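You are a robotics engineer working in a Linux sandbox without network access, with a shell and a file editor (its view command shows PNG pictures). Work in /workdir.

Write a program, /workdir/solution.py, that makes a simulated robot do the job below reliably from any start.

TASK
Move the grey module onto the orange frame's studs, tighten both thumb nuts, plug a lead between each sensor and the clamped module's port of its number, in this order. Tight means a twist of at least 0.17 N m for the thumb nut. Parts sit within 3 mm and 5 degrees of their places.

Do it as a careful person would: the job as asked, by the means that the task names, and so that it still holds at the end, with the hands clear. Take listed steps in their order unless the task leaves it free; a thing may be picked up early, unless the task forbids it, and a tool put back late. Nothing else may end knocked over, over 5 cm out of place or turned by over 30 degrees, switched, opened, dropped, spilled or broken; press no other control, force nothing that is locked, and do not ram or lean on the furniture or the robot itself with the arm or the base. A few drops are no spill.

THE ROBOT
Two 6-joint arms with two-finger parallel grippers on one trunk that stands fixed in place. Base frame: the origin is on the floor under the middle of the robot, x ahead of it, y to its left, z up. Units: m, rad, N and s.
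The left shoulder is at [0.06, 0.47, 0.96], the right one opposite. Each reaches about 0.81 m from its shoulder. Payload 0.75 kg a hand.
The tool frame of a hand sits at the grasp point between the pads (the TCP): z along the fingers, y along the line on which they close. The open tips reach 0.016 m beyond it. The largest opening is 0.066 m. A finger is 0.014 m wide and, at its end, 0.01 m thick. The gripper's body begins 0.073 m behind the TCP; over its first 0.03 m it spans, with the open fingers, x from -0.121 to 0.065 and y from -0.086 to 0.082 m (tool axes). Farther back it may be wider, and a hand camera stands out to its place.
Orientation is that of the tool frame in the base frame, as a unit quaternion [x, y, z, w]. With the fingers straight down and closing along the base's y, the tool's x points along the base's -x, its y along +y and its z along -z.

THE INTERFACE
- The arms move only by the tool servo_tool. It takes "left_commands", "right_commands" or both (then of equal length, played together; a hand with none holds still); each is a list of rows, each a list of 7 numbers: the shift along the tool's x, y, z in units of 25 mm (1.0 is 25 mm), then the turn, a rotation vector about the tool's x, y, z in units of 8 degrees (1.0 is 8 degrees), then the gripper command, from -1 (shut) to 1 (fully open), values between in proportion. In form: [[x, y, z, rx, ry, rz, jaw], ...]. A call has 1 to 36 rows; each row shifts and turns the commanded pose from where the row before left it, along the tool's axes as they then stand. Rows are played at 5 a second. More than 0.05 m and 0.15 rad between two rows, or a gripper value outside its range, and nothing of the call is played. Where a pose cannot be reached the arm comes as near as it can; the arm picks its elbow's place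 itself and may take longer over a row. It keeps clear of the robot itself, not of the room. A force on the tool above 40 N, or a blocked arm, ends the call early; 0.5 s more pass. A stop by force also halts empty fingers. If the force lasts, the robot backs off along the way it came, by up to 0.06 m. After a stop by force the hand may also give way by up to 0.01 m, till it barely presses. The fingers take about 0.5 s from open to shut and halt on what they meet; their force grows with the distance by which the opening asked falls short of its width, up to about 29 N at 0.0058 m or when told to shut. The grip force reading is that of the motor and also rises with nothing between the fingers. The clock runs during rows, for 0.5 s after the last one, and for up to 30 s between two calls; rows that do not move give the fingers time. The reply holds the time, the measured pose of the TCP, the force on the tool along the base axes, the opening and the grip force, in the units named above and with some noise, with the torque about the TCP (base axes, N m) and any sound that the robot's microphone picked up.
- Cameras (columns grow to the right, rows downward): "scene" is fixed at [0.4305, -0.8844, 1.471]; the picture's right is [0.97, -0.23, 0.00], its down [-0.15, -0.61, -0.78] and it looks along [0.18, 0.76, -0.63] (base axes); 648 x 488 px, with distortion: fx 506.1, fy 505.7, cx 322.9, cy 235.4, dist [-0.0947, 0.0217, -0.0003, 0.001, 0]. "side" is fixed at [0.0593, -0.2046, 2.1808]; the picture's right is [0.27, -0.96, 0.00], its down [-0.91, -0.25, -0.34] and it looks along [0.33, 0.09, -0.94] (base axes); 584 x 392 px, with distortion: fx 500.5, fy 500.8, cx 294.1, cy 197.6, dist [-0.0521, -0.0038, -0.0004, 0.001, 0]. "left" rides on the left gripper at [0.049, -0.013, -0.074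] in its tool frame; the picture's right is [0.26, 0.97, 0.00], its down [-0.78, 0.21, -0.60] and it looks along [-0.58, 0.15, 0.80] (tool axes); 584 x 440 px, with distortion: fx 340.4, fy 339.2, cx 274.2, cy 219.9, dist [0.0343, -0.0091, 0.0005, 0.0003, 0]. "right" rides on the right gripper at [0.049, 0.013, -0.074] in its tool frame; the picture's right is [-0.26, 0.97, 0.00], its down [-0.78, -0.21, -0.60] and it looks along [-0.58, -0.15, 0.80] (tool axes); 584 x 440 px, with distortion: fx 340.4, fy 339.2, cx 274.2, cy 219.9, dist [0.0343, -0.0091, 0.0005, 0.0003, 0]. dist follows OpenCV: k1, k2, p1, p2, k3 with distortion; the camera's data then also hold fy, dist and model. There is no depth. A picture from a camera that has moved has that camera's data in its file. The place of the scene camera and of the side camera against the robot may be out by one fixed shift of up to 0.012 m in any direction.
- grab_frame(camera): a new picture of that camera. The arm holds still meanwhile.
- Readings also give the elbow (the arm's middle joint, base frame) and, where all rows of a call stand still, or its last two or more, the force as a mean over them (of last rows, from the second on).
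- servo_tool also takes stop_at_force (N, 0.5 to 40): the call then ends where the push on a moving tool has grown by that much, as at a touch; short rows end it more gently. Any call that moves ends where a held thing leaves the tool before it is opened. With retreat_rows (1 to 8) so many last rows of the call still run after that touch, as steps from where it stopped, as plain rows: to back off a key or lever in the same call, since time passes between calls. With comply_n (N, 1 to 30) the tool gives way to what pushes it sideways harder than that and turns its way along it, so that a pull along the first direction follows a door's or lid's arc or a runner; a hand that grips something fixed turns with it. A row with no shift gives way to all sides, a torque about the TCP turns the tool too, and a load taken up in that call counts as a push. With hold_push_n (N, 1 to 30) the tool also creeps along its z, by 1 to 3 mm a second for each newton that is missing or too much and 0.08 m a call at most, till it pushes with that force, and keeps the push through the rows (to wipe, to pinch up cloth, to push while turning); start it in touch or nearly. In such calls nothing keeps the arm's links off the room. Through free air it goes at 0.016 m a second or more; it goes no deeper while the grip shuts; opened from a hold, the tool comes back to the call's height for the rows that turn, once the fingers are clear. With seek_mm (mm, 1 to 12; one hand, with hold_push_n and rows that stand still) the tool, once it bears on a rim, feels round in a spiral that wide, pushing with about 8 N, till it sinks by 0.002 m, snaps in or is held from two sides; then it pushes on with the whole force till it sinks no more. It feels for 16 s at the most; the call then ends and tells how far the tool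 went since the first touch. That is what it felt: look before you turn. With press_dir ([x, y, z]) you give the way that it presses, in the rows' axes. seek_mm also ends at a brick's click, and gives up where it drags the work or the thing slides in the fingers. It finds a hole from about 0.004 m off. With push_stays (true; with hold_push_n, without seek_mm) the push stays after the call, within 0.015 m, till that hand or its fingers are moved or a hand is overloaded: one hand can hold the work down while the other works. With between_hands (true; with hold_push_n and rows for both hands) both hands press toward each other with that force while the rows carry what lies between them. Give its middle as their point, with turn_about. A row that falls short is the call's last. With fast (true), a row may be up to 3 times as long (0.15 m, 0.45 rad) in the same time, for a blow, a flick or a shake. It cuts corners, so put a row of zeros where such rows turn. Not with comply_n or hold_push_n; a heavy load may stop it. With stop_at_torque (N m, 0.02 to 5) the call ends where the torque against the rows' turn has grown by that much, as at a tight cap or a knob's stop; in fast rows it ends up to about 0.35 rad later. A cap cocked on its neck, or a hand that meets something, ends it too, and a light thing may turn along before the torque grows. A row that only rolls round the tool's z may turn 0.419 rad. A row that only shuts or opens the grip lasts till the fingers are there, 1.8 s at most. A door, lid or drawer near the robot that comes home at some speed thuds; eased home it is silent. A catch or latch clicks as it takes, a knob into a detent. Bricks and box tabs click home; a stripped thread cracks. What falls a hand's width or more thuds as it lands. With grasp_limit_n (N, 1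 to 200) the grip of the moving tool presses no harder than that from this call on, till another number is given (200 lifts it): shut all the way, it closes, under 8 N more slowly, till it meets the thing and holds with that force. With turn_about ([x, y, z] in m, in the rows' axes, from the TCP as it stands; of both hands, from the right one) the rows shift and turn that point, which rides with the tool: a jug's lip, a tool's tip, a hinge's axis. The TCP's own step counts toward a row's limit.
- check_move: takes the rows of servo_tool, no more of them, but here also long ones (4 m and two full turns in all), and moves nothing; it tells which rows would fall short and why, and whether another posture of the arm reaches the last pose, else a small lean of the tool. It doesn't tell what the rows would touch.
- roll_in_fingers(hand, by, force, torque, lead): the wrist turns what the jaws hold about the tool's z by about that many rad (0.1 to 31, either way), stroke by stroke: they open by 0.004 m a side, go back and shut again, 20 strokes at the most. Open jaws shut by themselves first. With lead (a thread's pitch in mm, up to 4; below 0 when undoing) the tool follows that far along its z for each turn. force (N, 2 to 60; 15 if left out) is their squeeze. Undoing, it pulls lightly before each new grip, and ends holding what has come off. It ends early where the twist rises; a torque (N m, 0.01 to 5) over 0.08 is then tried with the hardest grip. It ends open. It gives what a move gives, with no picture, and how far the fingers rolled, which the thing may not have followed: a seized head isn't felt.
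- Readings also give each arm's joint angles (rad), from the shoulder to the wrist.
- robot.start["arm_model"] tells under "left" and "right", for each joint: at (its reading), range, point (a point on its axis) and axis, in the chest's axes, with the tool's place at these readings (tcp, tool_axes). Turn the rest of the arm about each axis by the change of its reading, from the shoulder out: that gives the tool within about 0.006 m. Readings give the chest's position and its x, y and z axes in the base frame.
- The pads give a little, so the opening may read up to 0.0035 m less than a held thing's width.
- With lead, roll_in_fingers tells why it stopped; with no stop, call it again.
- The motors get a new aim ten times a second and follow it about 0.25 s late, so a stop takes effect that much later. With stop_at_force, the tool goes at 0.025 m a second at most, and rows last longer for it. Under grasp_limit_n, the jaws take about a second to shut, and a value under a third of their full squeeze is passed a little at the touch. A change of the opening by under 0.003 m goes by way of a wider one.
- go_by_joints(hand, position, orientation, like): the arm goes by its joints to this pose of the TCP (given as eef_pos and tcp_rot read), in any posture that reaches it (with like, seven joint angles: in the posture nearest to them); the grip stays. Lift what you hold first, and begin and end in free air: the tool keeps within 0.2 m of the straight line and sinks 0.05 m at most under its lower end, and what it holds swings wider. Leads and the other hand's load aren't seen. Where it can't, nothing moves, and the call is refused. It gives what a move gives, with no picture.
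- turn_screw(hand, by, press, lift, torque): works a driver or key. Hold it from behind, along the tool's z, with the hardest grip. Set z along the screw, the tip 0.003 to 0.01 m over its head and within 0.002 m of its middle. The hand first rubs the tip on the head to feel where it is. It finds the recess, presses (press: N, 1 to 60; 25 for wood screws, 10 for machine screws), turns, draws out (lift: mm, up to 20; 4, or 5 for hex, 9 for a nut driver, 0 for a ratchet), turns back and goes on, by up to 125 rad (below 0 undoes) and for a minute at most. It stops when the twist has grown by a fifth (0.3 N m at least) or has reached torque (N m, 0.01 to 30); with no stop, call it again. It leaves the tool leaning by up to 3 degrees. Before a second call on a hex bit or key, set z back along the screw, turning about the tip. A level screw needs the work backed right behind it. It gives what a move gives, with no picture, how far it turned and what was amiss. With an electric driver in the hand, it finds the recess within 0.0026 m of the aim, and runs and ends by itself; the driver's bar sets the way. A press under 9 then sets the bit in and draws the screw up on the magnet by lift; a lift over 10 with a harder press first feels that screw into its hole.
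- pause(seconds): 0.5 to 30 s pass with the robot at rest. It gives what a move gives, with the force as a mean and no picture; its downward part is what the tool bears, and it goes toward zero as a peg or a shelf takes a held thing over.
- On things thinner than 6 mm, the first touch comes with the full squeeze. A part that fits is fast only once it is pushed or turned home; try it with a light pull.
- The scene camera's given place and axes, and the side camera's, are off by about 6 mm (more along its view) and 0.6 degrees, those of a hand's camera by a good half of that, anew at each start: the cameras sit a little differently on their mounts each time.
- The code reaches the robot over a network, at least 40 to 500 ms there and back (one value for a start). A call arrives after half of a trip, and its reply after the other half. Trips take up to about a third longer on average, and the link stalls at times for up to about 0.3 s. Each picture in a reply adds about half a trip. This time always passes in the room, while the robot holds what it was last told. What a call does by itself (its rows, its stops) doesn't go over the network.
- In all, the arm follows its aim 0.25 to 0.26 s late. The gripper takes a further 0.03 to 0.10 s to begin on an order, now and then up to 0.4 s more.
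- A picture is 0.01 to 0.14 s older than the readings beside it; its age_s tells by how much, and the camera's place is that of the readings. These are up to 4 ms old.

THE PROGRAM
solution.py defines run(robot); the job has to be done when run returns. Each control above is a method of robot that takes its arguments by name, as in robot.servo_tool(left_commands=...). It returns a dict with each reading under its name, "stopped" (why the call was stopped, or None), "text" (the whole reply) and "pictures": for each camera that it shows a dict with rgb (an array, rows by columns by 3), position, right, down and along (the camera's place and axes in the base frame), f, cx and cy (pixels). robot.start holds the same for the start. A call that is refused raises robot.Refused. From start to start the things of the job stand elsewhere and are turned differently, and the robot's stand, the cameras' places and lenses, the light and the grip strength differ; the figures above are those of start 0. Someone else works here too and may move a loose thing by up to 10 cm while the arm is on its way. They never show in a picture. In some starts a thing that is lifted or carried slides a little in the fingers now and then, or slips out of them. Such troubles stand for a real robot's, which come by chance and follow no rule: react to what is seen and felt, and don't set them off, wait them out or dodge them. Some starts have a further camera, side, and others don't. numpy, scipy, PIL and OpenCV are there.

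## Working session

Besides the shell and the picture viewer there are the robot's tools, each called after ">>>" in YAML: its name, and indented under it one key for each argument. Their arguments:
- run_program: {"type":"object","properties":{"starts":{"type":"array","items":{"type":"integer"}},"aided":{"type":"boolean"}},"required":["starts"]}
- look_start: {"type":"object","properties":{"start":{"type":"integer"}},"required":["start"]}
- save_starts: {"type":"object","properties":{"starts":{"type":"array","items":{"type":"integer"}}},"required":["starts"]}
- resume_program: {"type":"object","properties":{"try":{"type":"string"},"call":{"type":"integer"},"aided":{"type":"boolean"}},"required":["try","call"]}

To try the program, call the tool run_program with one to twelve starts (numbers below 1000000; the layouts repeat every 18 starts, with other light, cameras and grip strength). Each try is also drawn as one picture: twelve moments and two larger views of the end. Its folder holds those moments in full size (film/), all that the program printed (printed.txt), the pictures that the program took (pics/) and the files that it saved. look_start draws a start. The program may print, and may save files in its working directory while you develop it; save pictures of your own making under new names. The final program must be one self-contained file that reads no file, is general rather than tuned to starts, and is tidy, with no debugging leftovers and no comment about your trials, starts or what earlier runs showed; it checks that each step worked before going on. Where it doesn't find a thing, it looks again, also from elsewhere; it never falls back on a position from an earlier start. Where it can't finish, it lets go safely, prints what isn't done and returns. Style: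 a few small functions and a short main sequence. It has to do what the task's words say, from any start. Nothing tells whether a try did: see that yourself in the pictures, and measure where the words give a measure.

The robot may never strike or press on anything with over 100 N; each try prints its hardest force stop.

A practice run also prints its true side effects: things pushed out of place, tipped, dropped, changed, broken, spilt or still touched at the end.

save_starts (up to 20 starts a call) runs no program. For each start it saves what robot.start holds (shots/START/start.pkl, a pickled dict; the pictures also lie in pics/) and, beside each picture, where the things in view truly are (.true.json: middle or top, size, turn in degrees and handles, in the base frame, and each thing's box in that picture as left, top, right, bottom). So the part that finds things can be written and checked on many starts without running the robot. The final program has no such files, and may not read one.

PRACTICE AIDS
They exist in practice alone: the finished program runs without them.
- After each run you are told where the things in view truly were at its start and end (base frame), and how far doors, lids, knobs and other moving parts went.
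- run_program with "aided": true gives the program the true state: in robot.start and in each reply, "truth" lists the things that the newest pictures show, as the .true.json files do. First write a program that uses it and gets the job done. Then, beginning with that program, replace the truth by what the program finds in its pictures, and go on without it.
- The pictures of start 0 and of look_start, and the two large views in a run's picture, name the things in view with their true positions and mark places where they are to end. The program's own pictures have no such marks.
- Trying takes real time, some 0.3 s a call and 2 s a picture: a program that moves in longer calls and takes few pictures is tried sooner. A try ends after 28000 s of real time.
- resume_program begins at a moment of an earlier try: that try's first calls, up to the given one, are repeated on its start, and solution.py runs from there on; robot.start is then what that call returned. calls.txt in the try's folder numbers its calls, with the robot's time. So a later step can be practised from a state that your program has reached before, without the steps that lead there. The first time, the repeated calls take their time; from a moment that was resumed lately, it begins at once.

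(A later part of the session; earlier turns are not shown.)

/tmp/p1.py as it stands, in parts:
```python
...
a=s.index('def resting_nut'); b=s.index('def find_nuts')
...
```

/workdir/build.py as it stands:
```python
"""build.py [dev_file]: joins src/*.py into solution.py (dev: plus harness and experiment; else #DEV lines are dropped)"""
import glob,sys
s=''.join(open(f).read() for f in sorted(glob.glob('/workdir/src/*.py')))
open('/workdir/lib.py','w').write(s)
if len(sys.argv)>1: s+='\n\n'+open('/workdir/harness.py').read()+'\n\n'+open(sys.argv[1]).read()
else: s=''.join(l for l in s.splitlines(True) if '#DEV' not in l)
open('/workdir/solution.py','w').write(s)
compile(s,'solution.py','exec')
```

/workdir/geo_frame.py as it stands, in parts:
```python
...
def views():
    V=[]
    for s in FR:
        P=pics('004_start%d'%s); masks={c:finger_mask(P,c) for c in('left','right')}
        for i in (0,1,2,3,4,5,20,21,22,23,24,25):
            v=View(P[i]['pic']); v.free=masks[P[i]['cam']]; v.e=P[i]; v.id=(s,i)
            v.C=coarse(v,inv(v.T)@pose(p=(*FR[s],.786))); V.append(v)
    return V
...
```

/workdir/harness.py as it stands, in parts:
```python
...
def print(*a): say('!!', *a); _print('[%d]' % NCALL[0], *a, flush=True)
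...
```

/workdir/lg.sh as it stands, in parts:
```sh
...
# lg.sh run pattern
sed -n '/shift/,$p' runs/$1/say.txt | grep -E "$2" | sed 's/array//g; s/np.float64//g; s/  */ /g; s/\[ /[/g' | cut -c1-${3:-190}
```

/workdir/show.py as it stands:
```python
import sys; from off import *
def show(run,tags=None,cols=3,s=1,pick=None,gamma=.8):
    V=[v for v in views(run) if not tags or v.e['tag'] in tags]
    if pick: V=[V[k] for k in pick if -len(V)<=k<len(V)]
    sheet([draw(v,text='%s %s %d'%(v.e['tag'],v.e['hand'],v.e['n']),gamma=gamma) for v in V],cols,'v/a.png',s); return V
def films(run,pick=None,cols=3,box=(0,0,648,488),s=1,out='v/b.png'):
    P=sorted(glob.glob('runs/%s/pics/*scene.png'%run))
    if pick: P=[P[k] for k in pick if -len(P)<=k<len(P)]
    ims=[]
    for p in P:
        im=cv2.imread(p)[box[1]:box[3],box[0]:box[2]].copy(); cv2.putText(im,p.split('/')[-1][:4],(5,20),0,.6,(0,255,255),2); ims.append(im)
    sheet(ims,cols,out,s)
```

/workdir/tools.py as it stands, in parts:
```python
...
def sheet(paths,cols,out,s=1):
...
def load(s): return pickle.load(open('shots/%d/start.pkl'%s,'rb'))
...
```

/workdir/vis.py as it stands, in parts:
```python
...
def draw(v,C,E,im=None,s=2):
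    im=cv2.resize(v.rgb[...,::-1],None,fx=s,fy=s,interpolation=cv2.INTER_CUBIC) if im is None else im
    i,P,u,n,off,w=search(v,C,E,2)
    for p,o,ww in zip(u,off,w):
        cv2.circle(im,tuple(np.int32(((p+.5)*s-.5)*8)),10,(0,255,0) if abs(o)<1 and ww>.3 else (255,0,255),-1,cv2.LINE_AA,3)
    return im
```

```bash
cd /workdir; sed -n 1,64p src/40_parts.py; sed -n 87,140p src/40_parts.py; sed -n 42,76p src/55_find.py
```

```text
# ---------------------------------------------------------------- the parts' shapes

# Frame: origin on the middle of its plate, x from the sensors toward the studs.
PLATE, FEET, PLATE_HEIGHT = np.array([.1, .15]), np.array([.09, .175]), .042
SENSORS = np.array([[-.0562, y, .036] for y in (.114, .038, -.038, -.114)])
SENSOR_LABELS = SENSORS * [0, 1, 0] + [-.0853, 0, 0]
STUDS = np.array([[.051, .108, .012], [.051, -.108, .012]])
FRAME_BLOCKS = [((x - .0137, y - .0137, 0), (x + .0137, y + .0137, z)) for x, y, z in SENSORS]
FRAME_BLOCKS += [((.0717, -.0597, 0), (.0827, .0597, .0117))]
# Module: origin under the middle of its flange; the ports in the order of their numbers.
FLANGE, BODY = np.array([.0258, .122, .003]), ((-.0274, -.0657, .003), (.0274, .0657, .045))
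PORTS = np.array([[.0077, y, .046] for y in (.048, .016, -.016, -.048)])
HOLES = np.array([[.0109, .108, .003], [.0109, -.108, .003]])
SEAT, STUD_HEIGHT = flat(STUDS[0, 0] - HOLES[0, 0], 0, .0013), .0143
# Nut: origin under its neck. Plug: origin on its tip, z toward the lead.
NUT_RADIUS, NECK_RADIUS, NUT_NECK, NUT_HEAD, NUT_HEIGHT = .0122, .008, .0075, .014, .02
TIP, RING, PLUG, PLUG_RADIUS, CABLE, CABLE_RADIUS = .01, .023, .054, .007, .27, .0025


def frame_edges(eye, fine=True):
    E = [outline((*-PLATE, -.0117), (*PLATE, 0), eye, WARM, 1, (25, 36, 2), .0015),
         outline(*FRAME_BLOCKS[-1], eye, WARM, -1, (2, 14, 2))]
    for block, socket, label in zip(FRAME_BLOCKS, SENSORS, SENSOR_LABELS):
        E += [outline(*block, eye, LIGHT, -1, (4, 4, 4), .001), rectangle(label, .0111, .0152, WARM, -1)]
        E += [circle(socket, .0088, LIGHT, 1)] * fine
    return unhidden(np.vstack(E), eye, FRAME_BLOCKS)


def module_edges(eye):
    rim = rectangle((0, 0, FLANGE[2]), *FLANGE[:2], ANY, 0, 8, 40)
    E = [outline(*BODY, eye, ANY, 0, (5, 16, 5), .003, foot=False), rim[np.abs(rim[:, 1]) > .075],
         rectangle((-.01535, 0, BODY[1][2]), .00815, .0622, LIGHT, 1, 3, 16)]
    E += [circle(port, .0085, ANY, 0) for port in PORTS] + [circle(port, .0043, LIGHT, -1, 10) for port in PORTS]
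    E += [circle(hole, .00335, LIGHT, -1, 10) for hole in HOLES]
    return unhidden(np.vstack(E), eye, [BODY])


def nut_edges(eye):
    E = np.vstack([flanks(NUT_RADIUS, NUT_RADIUS, NUT_NECK, NUT_HEIGHT, eye, ANY, 0, 6),
                   flanks(NECK_RADIUS, NECK_RADIUS, 0, NUT_NECK, eye, ANY, 0, 5),
                   *(circle(z * Z, NUT_RADIUS - .25 * MM, ANY, 0, n) for z, n in ((NUT_HEIGHT, 36), (NUT_NECK, 28))),
                   circle(0 * Z, NECK_RADIUS, ANY, 0, 20), circle(0 * Z, .0037, LIGHT, -1, 12)])
    way = eye - E[:, :3]
    ray = E[:, None, :3] + (way / norm(way, axis=1, keepdims=True))[:, None] * np.arange(.001, .028, .0015)[:, None]
    solid = norm(ray[..., :2], axis=2) < np.where(ray[..., 2] > NUT_NECK, NUT_RADIUS, NECK_RADIUS) - .45 * MM
    return E[~(solid & (ray[..., 2] > 0) & (ray[..., 2] < NUT_HEIGHT)).any(1)]


def plug_edges(eye):
    def seam(z, radius, channel, sign, near=True, n=16):
        E = arc(z, radius, eye, near, channel, sign, n)
        E[:, 6:9] = Z
        return E

    from_tip = eye[2] < TIP
    E = np.vstack([flanks(.004, .004, .001, TIP - .001, eye, ANY, 0, 4), seam(.0003, .0035, ANY, 0, not from_tip, 12),
                   flanks(.0075, .0075, TIP, RING, eye, ANY, 0, 6), seam(TIP, .0074, LIGHT, -1), seam(RING, .0074, LIGHT, 1),
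                   flanks(.007, .007, RING + .001, .044, eye, ANY, 0, 9), flanks(.007, .005, .0441, .046, eye, ANY, 0, 1),
                   flanks(.004, .003, .047, PLUG, eye, ANY, 0, 3), seam(PLUG, .0027, WARM, -1, n=12),
                   flanks(.0025, .0025, PLUG + .001, PLUG + .006, eye, WARM, 1, 3)])
    return unhidden(E, eye, [((-.0062, -.0062, TIP), (.0062, .0062, .045))], .0011)

class Room:
    """What is known of the things on the table, as boxes to keep clear of."""

    def __init__(self, chest):
        self.frame, self.boxes, self.depth, self.bays = None, {}, .62, {}
        self.falls, self.sounds = [], []
        self.put('stand', pose(p=chest), (-.3, -.7, -.9), (.178, .7, -.12))

    @property
    def table(self):
        return .88 if self.frame is None else self.frame[2, 3] - PLATE_HEIGHT

    def put(self, name, T, low, high):
        self.boxes[name] = (inv(T), np.add(high, low) / 2, np.subtract(high, low) / 2)

    def clear(self, kind):
        self.boxes = {name: box for name, box in self.boxes.items() if name[0] != kind}

    def set_frame(self, T):
        self.frame = T
        self.put('plate', T, (*-PLATE, -PLATE_HEIGHT), (*PLATE, 0))
        self.put('feet', T, (*-FEET, -PLATE_HEIGHT), (*FEET, .007 - PLATE_HEIGHT))
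        for k, block in enumerate(FRAME_BLOCKS):
            self.put(('block', k), T, *block)

    def open_up(self, p):
        """Notes that a loose part lies here, so the table is free that far."""
        self.bays[round(p[1], 1)] = max(self.bays.get(round(p[1], 1), 0), p[0] + .03)

    def take_falls(self):
        """The points of the table over which parts have lately left a hand."""
        falls, self.falls = self.falls, []
        return [np.r_[p[:2], self.table] for p in falls[::-1]]

    def solid(self, points, skip=None):
        """Distance to the table and the boxes."""
        least = points[..., 2] - self.table
        for T, centre, half in (box for name, box in self.boxes.items() if name[0] != skip):
            out = np.abs(apply(T, points) - centre) - half
            least = np.minimum(least, norm(np.maximum(out, 0), axis=-1) + np.minimum(out.max(-1), 0))
        return least

    def arch_distance(self, points):
        """Distance to the space in which the leads arch that are plugged in."""
        sockets = [name[1:] for name in self.boxes if name[0] == 'plug'] or [(0, 0, 0)]
        low, high = np.min(sockets, 0) - .012, np.max(sockets, 0) + (.012, .012, .12)
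        return norm(np.maximum(np.maximum(low - points, points - high), 0), axis=-1)

    def distance(self, points):
        """Beyond `depth` stand things that lean back from the work; they count as a sloping wall."""
        depth = self.depth
        for y, x in self.bays.items():
            depth = np.maximum(depth, x - np.maximum(np.abs(points[..., 1] - y) - .12, 0))
        return np.minimum(self.solid(points), depth + .45 * (points[..., 2] - self.table) - points[..., 0])
def yellow(view, vivid=.45, bright=.2):
    hue, saturation, value = np.moveaxis(cv2.cvtColor(view.rgb.astype(np.float32), cv2.COLOR_RGB2HSV), 2, 0)
    return ((hue > 31) & (hue < 70) & (saturation > vivid) & (value > bright * view.white)).astype(np.float32)


def nut_pattern(x, y):
    r = np.hypot(x, y)
    return 3. * (r < .0105) - (r > .015) * (r < .023)


def head(nut):
    return apply(nut, NUT_HEAD * Z)


def rest_height(nut):
    """How high over its support the head of a nut is, which rests on one of its rims."""
    rims = ((0, NECK_RADIUS), (NUT_NECK, NUT_RADIUS), (NUT_HEIGHT, NUT_RADIUS))
    return max((NUT_HEAD - z) * nut[2, 2] + radius * norm(nut[:2, 2]) for z, radius in rims)


def nut_shadow(view, nut):
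    """Mask of the pixels that a nut covers."""
    mask = np.zeros_like(view.free)
    for radius, ends in ((NECK_RADIUS, (0, NUT_NECK)), (NUT_RADIUS, (NUT_NECK, NUT_HEIGHT))):
        rims = np.vstack([circle(z * Z, radius, ANY, 0, 24)[:, :3] for z in ends])
        cv2.fillConvexPoly(mask, cv2.convexHull(np.int32(16 * view.project(apply(nut, rims)))), 1, shift=4)
    return mask > 0


def brass_near(view, point):
    """Masks of the brass in a view, and of the region round a point in which the lack of it tells something."""
    brass, radius = yellow(view, .15, .12) > 0, .022 * view.focal[0] / norm(point - view.T[:3, 3])
    near = cv2.circle(np.zeros_like(view.free), np.int32(view.project(point)), int(radius), 1, -1) > 0
    return brass, near & (view.free > 0) & (brass | (orange(view) == 0))
```

```bash
cd /workdir; ls shots | tr '\n' ' '; python3 - <<'E'
import json,glob
for s in range(18):
    f=glob.glob('shots/%d/pics/*scene*.true.json'%s)
    if not f: continue
    d=json.load(open(f[0])); d=d if isinstance(d,list) else d.get('things',d)
    L=[t for t in d if t['name']=='sensor lead']
    print(s,' | '.join('%.0f,%.0f top %.0f pl %s'%(t['centre'][0]*1000,t['centre'][1]*1000,t['top_z']*1000,[(round(c[0]*1000),round(c[1]*1000)) for c in t['corners'][:2]]) for t in L))
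E
f() { sed 's/array//g; s/np.float64//g; s/  */ /g; s/\[ /[/g' | cut -c1-${1:-200}; }; grep -E 'plugs \[\[' runs/033_start12/say.txt | f | head -20
```

```text
0 1 10 11 12 13 14 15 16 17 2 3 4 5 6 7 8 9 0 403,-426 top 748 pl [(421, -478), (420, -359)] | 482,-385 top 748 pl [(513, -323), (473, -316)] | 570,-436 top 748 pl [(598, -372), (558, -367)] | 672,-354 top 748 pl [(699, -290), (660, -286)]
1 451,-339 top 748 pl [(482, -384), (449, -269)] | 512,-384 top 748 pl [(532, -435), (527, -316)] | 676,-261 top 748 pl [(713, -196), (674, -202)] | 677,-425 top 748 pl [(710, -364), (670, -356)]
2 327,-242 top 748 pl [(368, -186), (331, -172)] | 453,-306 top 748 pl [(470, -359), (471, -239)] | 541,-314 top 748 pl [(567, -250), (527, -246)] | 627,-285 top 748 pl [(644, -338), (647, -218)]
3 400,-476 top 750 pl [(437, -514), (388, -412)] | 439,-424 top 753 pl [(461, -358), (423, -358)] | 543,-427 top 748 pl [(568, -362), (528, -359)] | 698,-340 top 748 pl [(726, -388), (702, -270)]
4 287,-363 top 753 pl [(318, -306), (301, -299)] | 420,-387 top 748 pl [(440, -438), (437, -318)] | 500,-366 top 748 pl [(521, -417), (513, -297)] | 574,-280 top 748 pl [(628, -236), (595, -213)]
5 278,-387 top 748 pl [(299, -320), (259, -320)] | 356,-376 top 748 pl [(384, -312), (344, -307)] | 446,-394 top 750 pl [(468, -330), (427, -326)] | 499,-379 top 754 pl [(539, -320), (503, -311)]
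6 366,-454 top 748 pl [(386, -505), (380, -386)] | 433,-475 top 748 pl [(461, -411), (421, -406)] | 539,-456 top 748 pl [(563, -506), (548, -387)] | 642,-391 top 748 pl [(676, -434), (636, -321)]
7 312,-293 top 748 pl [(335, -343), (323, -225)] | 405,-314 top 748 pl [(421, -367), (424, -248)] | 604,-220 top 748 pl [(626, -154), (586, -153)] | 727,-247 top 748 pl [(762, -290), (719, -178)]
8 331,-326 top 748 pl [(360, -373), (333, -256)] | 425,-466 top 748 pl [(443, -518), (442, -398)] | 506,-432 top 748 pl [(526, -483), (521, -364)] | 585,-441 top 748 pl [(604, -493), (601, -374)]
9 434,-359 top 748 pl [(456, -410), (448, -290)] | 491,-326 top 748 pl [(520, -263), (480, -257)] | 569,-333 top 748 pl [(598, -270), (558, -264)] | 663,-322 top 748 pl [(695, -260), (656, -253)]
10 326,-344 top 748 pl [(350, -393), (335, -274)] | 385,-373 top 748 pl [(407, -308), (368, -305)] | 454,-330 top 748 pl [(483, -266), (443, -261)] | 609,-297 top 748 pl [(640, -342), (607, -227)]
11 307,-282 top 748 pl [(339, -220), (300, -213)] | 403,-284 top 748 pl [(432, -221), (392, -215)] | 531,-290 top 748 pl [(565, -334), (526, -221)] | 616,-178 top 748 pl [(634, -230), (634, -110)]
12 428,-415 top 748 pl [(451, -349), (411, -347)] | 516,-419 top 748 pl [(539, -353), (499, -351)] | 648,-275 top 759 pl [(711, -244), (713, -239)] | 635,-372 top 748 pl [(662, -308), (623, -303)]
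13 438,-277 top 748 pl [(466, -324), (442, -207)] | 519,-354 top 748 pl [(542, -404), (530, -285)] | 606,-335 top 748 pl [(628, -386), (619, -267)] | 673,-300 top 748 pl [(704, -238), (665, -231)]
14 295,-308 top 748 pl [(323, -245), (284, -240)] | 420,-392 top 748 pl [(441, -443), (433, -324)] | 532,-407 top 748 pl [(567, -449), (526, -337)] | 593,-318 top 748 pl [(611, -370), (611, -251)]
15 305,-236 top 748 pl [(326, -170), (286, -169)] | 427,-291 top 748 pl [(451, -341), (436, -222)] | 514,-318 top 748 pl [(541, -366), (519, -249)] | 551,-236 top 748 pl [(582, -178), (545, -164)]
16 395,-219 top 748 pl [(430, -261), (387, -149)] | 466,-317 top 748 pl [(489, -367), (478, -248)] | 636,-191 top 748 pl [(652, -244), (656, -124)] | 618,-303 top 748 pl [(641, -353), (629, -234)]
17 347,-421 top 748 pl [(364, -473), (366, -354)] | 474,-471 top 748 pl [(492, -524), (492, -404)] | 545,-431 top 748 pl [(571, -366), (531, -363)] | 689,-441 top 748 pl [(720, -485), (688, -370)]
[480 1373s] plugs [[452.0, -325.0, 748.0], [412.0, -324.0, 748.0]] []
[483 1384s] plugs [[540.0, -328.0, 748.0], [500.0, -327.0, 748.0]] []
[486 1398s] plugs [[678.0, -202.0, 748.0], [716.0, -211.0, 748.0]] []
[508 1455s] plugs [[541.0, -350.0, 748.0], [490.0, -347.0, 748.0], [507.0, -325.0, 747.0]] [(2.71), (3.71)]
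[529 1487s] plugs [[543.0, -350.0, 748.0], [507.0, -325.0, 748.0], [490.0, -346.0, 748.0]] [(3.72), (3.31)]
[550 1524s] plugs [[502.0, -321.0, 748.0], [546.0, -351.0, 748.0], [680.0, -200.0, 747.0]] [(2.51), (3.73)]
[571 1561s] plugs [[545.0, -351.0, 748.0], [486.0, -342.0, 748.0], [508.0, -324.0, 748.0], [525.0, -357.0, 748.0]] [(4.09)]
[702 1827s] plugs [[513.0, -348.0, 748.0], [508.0, -315.0, 748.0]] [(3.0)]
[838 2090s] plugs [[678.0, -202.0, 748.0], [626.0, -276.0, 749.0], [717.0, -211.0, 748.0]] [(3.43), (5.44)]
[1116 2931s] plugs [[709.0, 47.0, 748.0]] []
[1802 5414s] plugs [[676.0, 29.0, 748.0]] []
```

```bash
cd /workdir; python3 - <<'E'
from show import *
films('033_start12',pick=[0,1,2,3,4,5],cols=3)
E
ls runs/033_start12/pics/*scene.png | head -8
```

```text
runs/033_start12/pics/000_scene.png
runs/033_start12/pics/1014_scene.png
runs/033_start12/pics/1072_scene.png
runs/033_start12/pics/1128_scene.png
runs/033_start12/pics/1182_scene.png
runs/033_start12/pics/1241_scene.png
runs/033_start12/pics/1297_scene.png
runs/033_start12/pics/1350_scene.png
```

View /workdir/v/b.png

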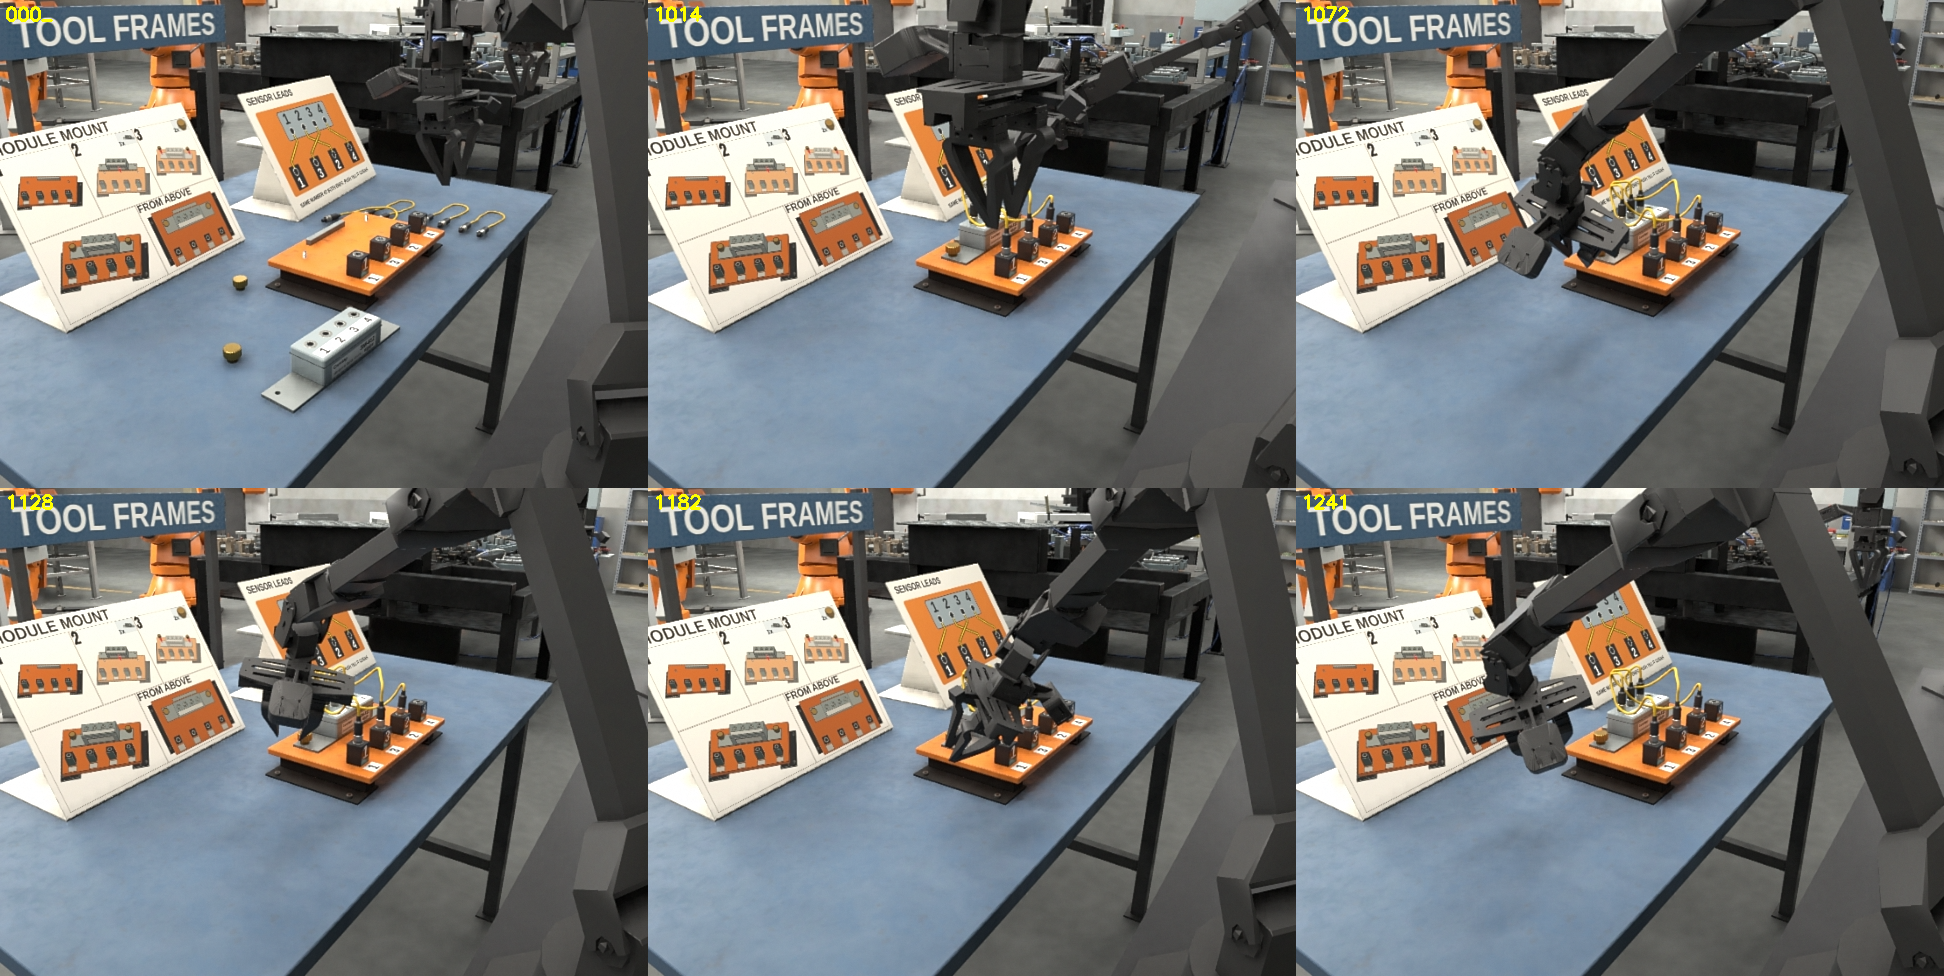

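```bash
cd /workdir; python3 - <<'E'
from show import *
P=sorted(glob.glob('runs/033_start12/pics/*scene.png'),key=lambda p:int(p.split('/')[-1].split('_')[0]))
P=[p for p in P if 830<int(p.split('/')[-1].split('_')[0])<930][:3]
ims=[cv2.imread(p)[:440,:584].copy() for p in P]
V=[v for v in views('033_start12','pick') if 836<v.e['n']<850]
ims+=[draw(v,text=v.e['n'],gamma=.8) for v in V][:3]
sheet(ims,3,'v/a.png',1); print(P)
E
f() { sed 's/array//g; s/np.float64//g; s/  */ /g; s/\[ /[/g' | cut -c1-${1:-200}; }; awk -F'[][ ]' '$2>=836 && $2<=900' runs/033_start12/say.txt | grep -v -E 'course|draw' | f 230| head -20; for s in 3 4 5; do python3 - <<E
import cv2,numpy as np
im=cv2.imread('shots/$s/pics/000_right.png'); cv2.imwrite('v/s$s.png',im)
E
done; ls shots/5/pics
```

```text
['runs/033_start12/pics/849_scene.png', 'runs/033_start12/pics/868_scene.png', 'runs/033_start12/pics/888_scene.png']
[838 2090s] plugs [[678.0, -202.0, 748.0], [626.0, -276.0, 749.0], [717.0, -211.0, 748.0]] [(3.43), (5.44)]
[845 2105s] plug seen [-0.6 -0.1 0.1 0.6 -0.1 0.2] 54 0.73 tilt 27
[856 2138s] -- pinch
[857 2138s] film [([0.492, -0.088, 0.836], 4), ([0.599, -0.034, 0.845], 1), ([0.494, 0.064, 0.835], 1), ([0.598, -0.003, 0.845], 2), ([0.42, -0.005, 1.105], 25), ([0.448, -0.004, 1.112], 17), ([0.415, 0.024, 1.245], 84), ([0.435, 
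[860 2145s] hanging left (67, (0.93), ([15.78, -19.75, -16.41]), ([-0.09, -0.03, 1. ]), [('true', ([3.7, 2.6, 4.1]), 5, 'est', 5)])
[862 2149s] hanging left (67, (0.91), ([-0.53, -2.84, -4.57]), ([-0.09, -0.08, 0.99]), [('true', ([3.2, 6.1, 8.6]), 4, 'est', 7)])
[864 2154s] hanging left (62, (0.87), ([-0.51, 9.2 , 9.04]), ([-0.09, -0.02, 1. ]), [('true', ([3.7, -2.7, -0.4]), 4, 'est', 5)])
[866 2157s] hanging left (64, (0.9), ([-0.06, -0.48, -0.14]), ([-0.09, -0.02, 1. ]), [('true', ([3.8, -2.2, -0.3]), 4, 'est', 5)])
[869 2164s] caught left 0.0032
[869 2164s] -- swap
[876 2188s] taut 178 lean 14 alpha 62 0.9
[877 2188s] film [([0.492, -0.088, 0.836], 4), ([0.599, -0.034, 0.845], 1), ([0.494, 0.064, 0.835], 1), ([0.598, -0.003, 0.845], 2), ([0.417, -0.007, 1.245], 25), ([0.354, -0.035, 1.014], 22), ([0.375, -0.066, 0.981], 15), ([0.43,
[880 2192s] -- first
[884 2202s] hanging right (70, (0.93), ([-6.6 , 11.98, 8.6 ]), ([0.13, -0.24, 0.96]), [('true', ([-32.4, 4.5, 19.5]), 22, 'est', 16), ('true', ([1.6, -3.5, -0.5]), 16, 'est', 16)])
[885 2206s] pause {'seconds': 1.3} | heard: thud, thud, thud
[886 2206s] hanging right (68, (0.91), ([-0.72, -3.36, 1.41]), ([0.16, -0.21, 0.97]), [('true', ([2.4, -4. , -0.9]), 15, 'est', 15)])
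[888 2210s] hanging right (67, (0.88), ([-0.34, 0.82, 0.78]), ([0.13, -0.23, 0.97]), [('true', ([2.6, -3. , -0.7]), 15, 'est', 15)])
[891 2217s] caught right 0.0137
[892 2217s] held plug [0.56 -0.12 -0.96] alpha 67 45 0.79 0.0137 [('true', ([3.7, -2.8, -1.3]), 1, 'est', 1)]
[898 2235s] -- sensor
000_left.json
000_left.png
000_left.true.json
000_right.json
000_right.png
000_right.true.json
000_scene.json
000_scene.png
000_scene.true.json
000_side.json
000_side.png
000_side.true.json
```

View /workdir/v/a.png

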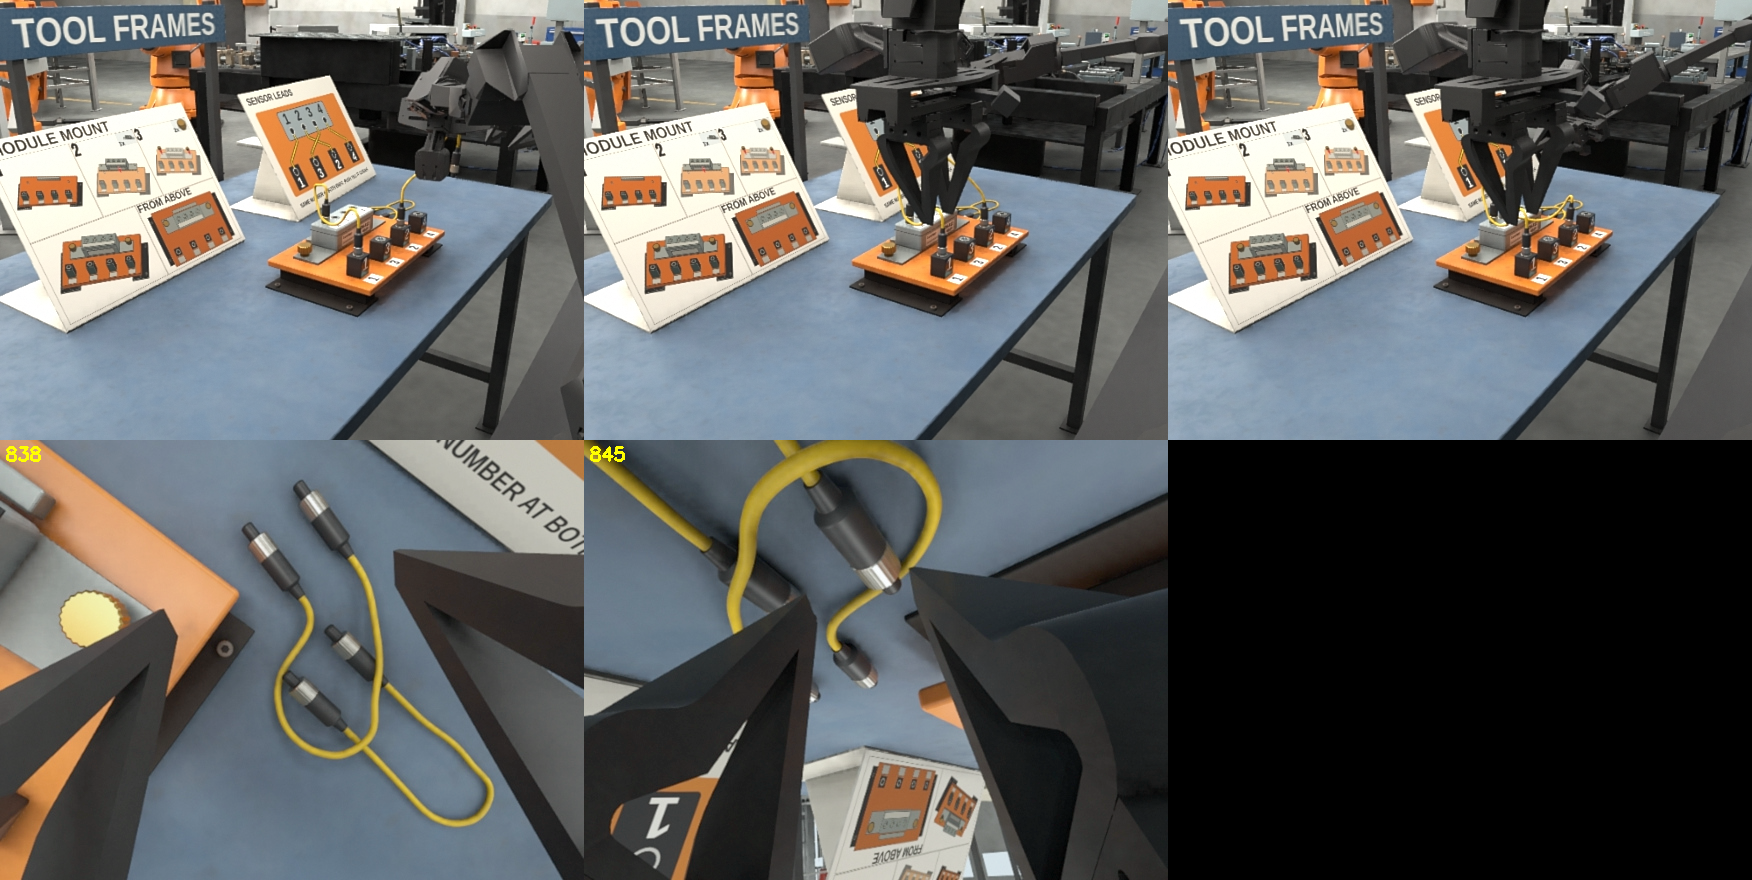

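```bash
cd /workdir; ls -d runs/*_start{3,4,5} | tr '\n' ' '; cat > t41.py <<'E'
from off import *
import json
ims=[]
for s in (3,4,5):
  best=[]
  for r in sorted(glob.glob('runs/*_start%d'%s))[::-1]:
    if not os.path.exists(r+'/log.pkl'): continue
    try: V=views(r.split('/')[1],'pick')
    except Exception as e: continue
    if V: print(r,[v.e['n'] for v in V]); best.append((r,V))
E
python3 t41.py; ls runs/033_start5/pics | grep right.png | awk -F_ '$1>470 && $1<1130' | sort -n | tr '\n' ' ' | cut -c1-600
```

```text
runs/004_start4 runs/004_start5 runs/006_start4 runs/007_start4 runs/008_start3 runs/009_start4 runs/010_start4 runs/011_start4 runs/012_start4 runs/013_start4 runs/014_start4 runs/015_start4 runs/016_start4 runs/017_start4 runs/018_start4 runs/019_start5 runs/020_start5 runs/025_start4 runs/025_start5 runs/026_start3 runs/027_start3 runs/028_start4 runs/029_start3 runs/029_start4 runs/030_start3 runs/030_start4 runs/030_start5 runs/031_start4 runs/031_start5 runs/032_start3 runs/032_start4 runs/032_start5 runs/033_start5 runs/032_start3 [119, 124, 246, 251, 365, 368, 373, 488, 491, 494, 501]
runs/030_start3 [112, 116, 275, 281, 399, 402, 407, 531, 534, 537, 539, 542, 545, 547, 550, 553, 556, 558, 560, 562, 564, 566, 570, 572, 575]
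runs/029_start3 [126, 132, 262, 264, 266, 272]
runs/032_start4 [97, 102, 220, 225, 336, 343, 457, 460, 463, 469]
runs/030_start4 [84, 89, 111, 117, 166, 173, 219, 224]
runs/029_start4 [97, 102, 224, 229]
runs/028_start4 [80, 85]
runs/010_start4 [59]
runs/032_start5 [83, 88, 227, 231, 355, 361, 381, 386, 516, 518, 520, 522, 525, 528, 533, 548, 550, 552, 554, 557, 560, 565, 580, 582, 584, 586, 589, 592, 597]
runs/030_start5 [84, 89, 104, 109, 159, 165, 253, 255, 261]
474_right.png 483_right.png 490_right.png 498_right.png 505_right.png 510_right.png 515_right.png 522_right.png 530_right.png 535_right.png 551_right.png 557_right.png 604_right.png 606_right.png 608_right.png 612_right.png 621_right.png 624_right.png 632_right.png 634_right.png 640_right.png 645_right.png 651_right.png 654_right.png 660_right.png 663_right.png 669_right.png 673_right.png 679_right.png 683_right.png 689_right.png 691_right.png 741_right.png 743_right.png 745_right.png 749_right.png 758_right.png 760_right.png 766_right.png 767_right.png 773_right.png 776_right.png 782_right.pn
```

```bash
cd /workdir; cat > t41.py <<'E'
from off import *
ims=[]
for r,ns in (('032_start3',(119,246,365)),('032_start4',(97,220)),('032_start5',(83,227,355,381))):
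    for v in views(r,'pick'):
        if v.e['n'] in ns: ims.append(draw(v,text='%s %d'%(r,v.e['n']),gamma=.8))
sheet(ims,3,'v/a.png',1)
E
python3 t41.py; f() { sed 's/array//g; s/np.float64//g; s/  */ /g; s/\[ /[/g' | cut -c1-${1:-200}; }; for s in 3 4 5; do grep -E 'plugs \[\[|!!|thud' runs/032_start$s/say.txt | f 170; echo; done
```

```text
[45 160s] !! CHECKPOINT survey call 45
[119 326s] plugs [[384.0, -392.0, 747.0]] [(1.92)]
[243 562s] !! LEAD 1 True
[246 567s] plugs [[423.0, -330.0, 746.0], [459.0, -345.0, 747.0]] [(2.12), (2.3)]
[362 808s] !! LEAD 2 True
[368 825s] plugs [[536.0, -334.0, 746.0]] [(2.68)]
[485 1060s] !! LEAD 3 True
[494 1087s] plugs [[665.0, -254.0, 746.0], [704.0, -244.0, 746.0]] [(4.68)]
[608 1315s] !! LEAD 4 True
[621 1362s] !! cpu 124

[43 165s] !! CHECKPOINT survey call 43
[97 280s] plugs [[333.0, -292.0, 747.0], [305.0, -280.0, 747.0], [440.0, -299.0, 748.0]] [(1.9), (1.67), (2.2)]
[216 548s] !! LEAD 1 True
[220 559s] plugs [[440.0, -300.0, 747.0], [475.0, -283.0, 747.0], [400.0, -306.0, 747.0]] [(2.22), (2.53), (2.0)]
[333 799s] !! LEAD 2 True
[336 805s] plugs [[475.0, -283.0, 747.0], [515.0, -278.0, 746.0]] [(2.37), (2.58)]
[454 1073s] !! LEAD 3 True
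[463 1101s] plugs [[610.0, -199.0, 747.0], [643.0, -221.0, 747.0]] [(3.18), (3.45)]
[574 1341s] !! LEAD 4 True
[587 1396s] !! cpu 123

[42 146s] !! CHECKPOINT survey call 42
[83 253s] plugs [[352.0, -286.0, 745.0], [264.0, -299.0, 745.0], [304.0, -299.0, 745.0]] [(1.76), (1.44), (1.52)]
[224 509s] !! LEAD 1 True
[227 517s] plugs [[392.0, -291.0, 745.0], [352.0, -286.0, 745.0], [433.0, -304.0, 745.0]] [(1.96), (1.76), (2.17)]
[352 764s] !! LEAD 2 True
[355 770s] plugs [[474.0, -309.0, 745.0], [434.0, -306.0, 745.0], [516.0, -292.0, 744.0]] [(2.37), (2.17), (2.64)]
[371 822s] servo_tool {} | heard: thud, thud
[372 823s] !! fit_lead: a part slipped out of the right hand
[381 846s] plugs [[516.0, -317.0, 745.0], [495.0, -303.0, 745.0]] [(3.52), (3.3)]
[512 1095s] !! LEAD 3 True
[528 1152s] plugs [[325.0, -73.0, 786.0]] [(2.52)]
[539 1168s] !! fit_lead: the right hand missed the plug
[560 1234s] plugs [[323.0, -75.0, 786.0]] [(3.31)]
[571 1249s] !! fit_lead: the right hand missed the plug
[592 1315s] plugs [[324.0, -75.0, 787.0]] [(4.54)]
[603 1330s] !! fit_lead: the right hand missed the plug
[609 1343s] !! LEAD 4 False
[622 1396s] !! cpu 127
```

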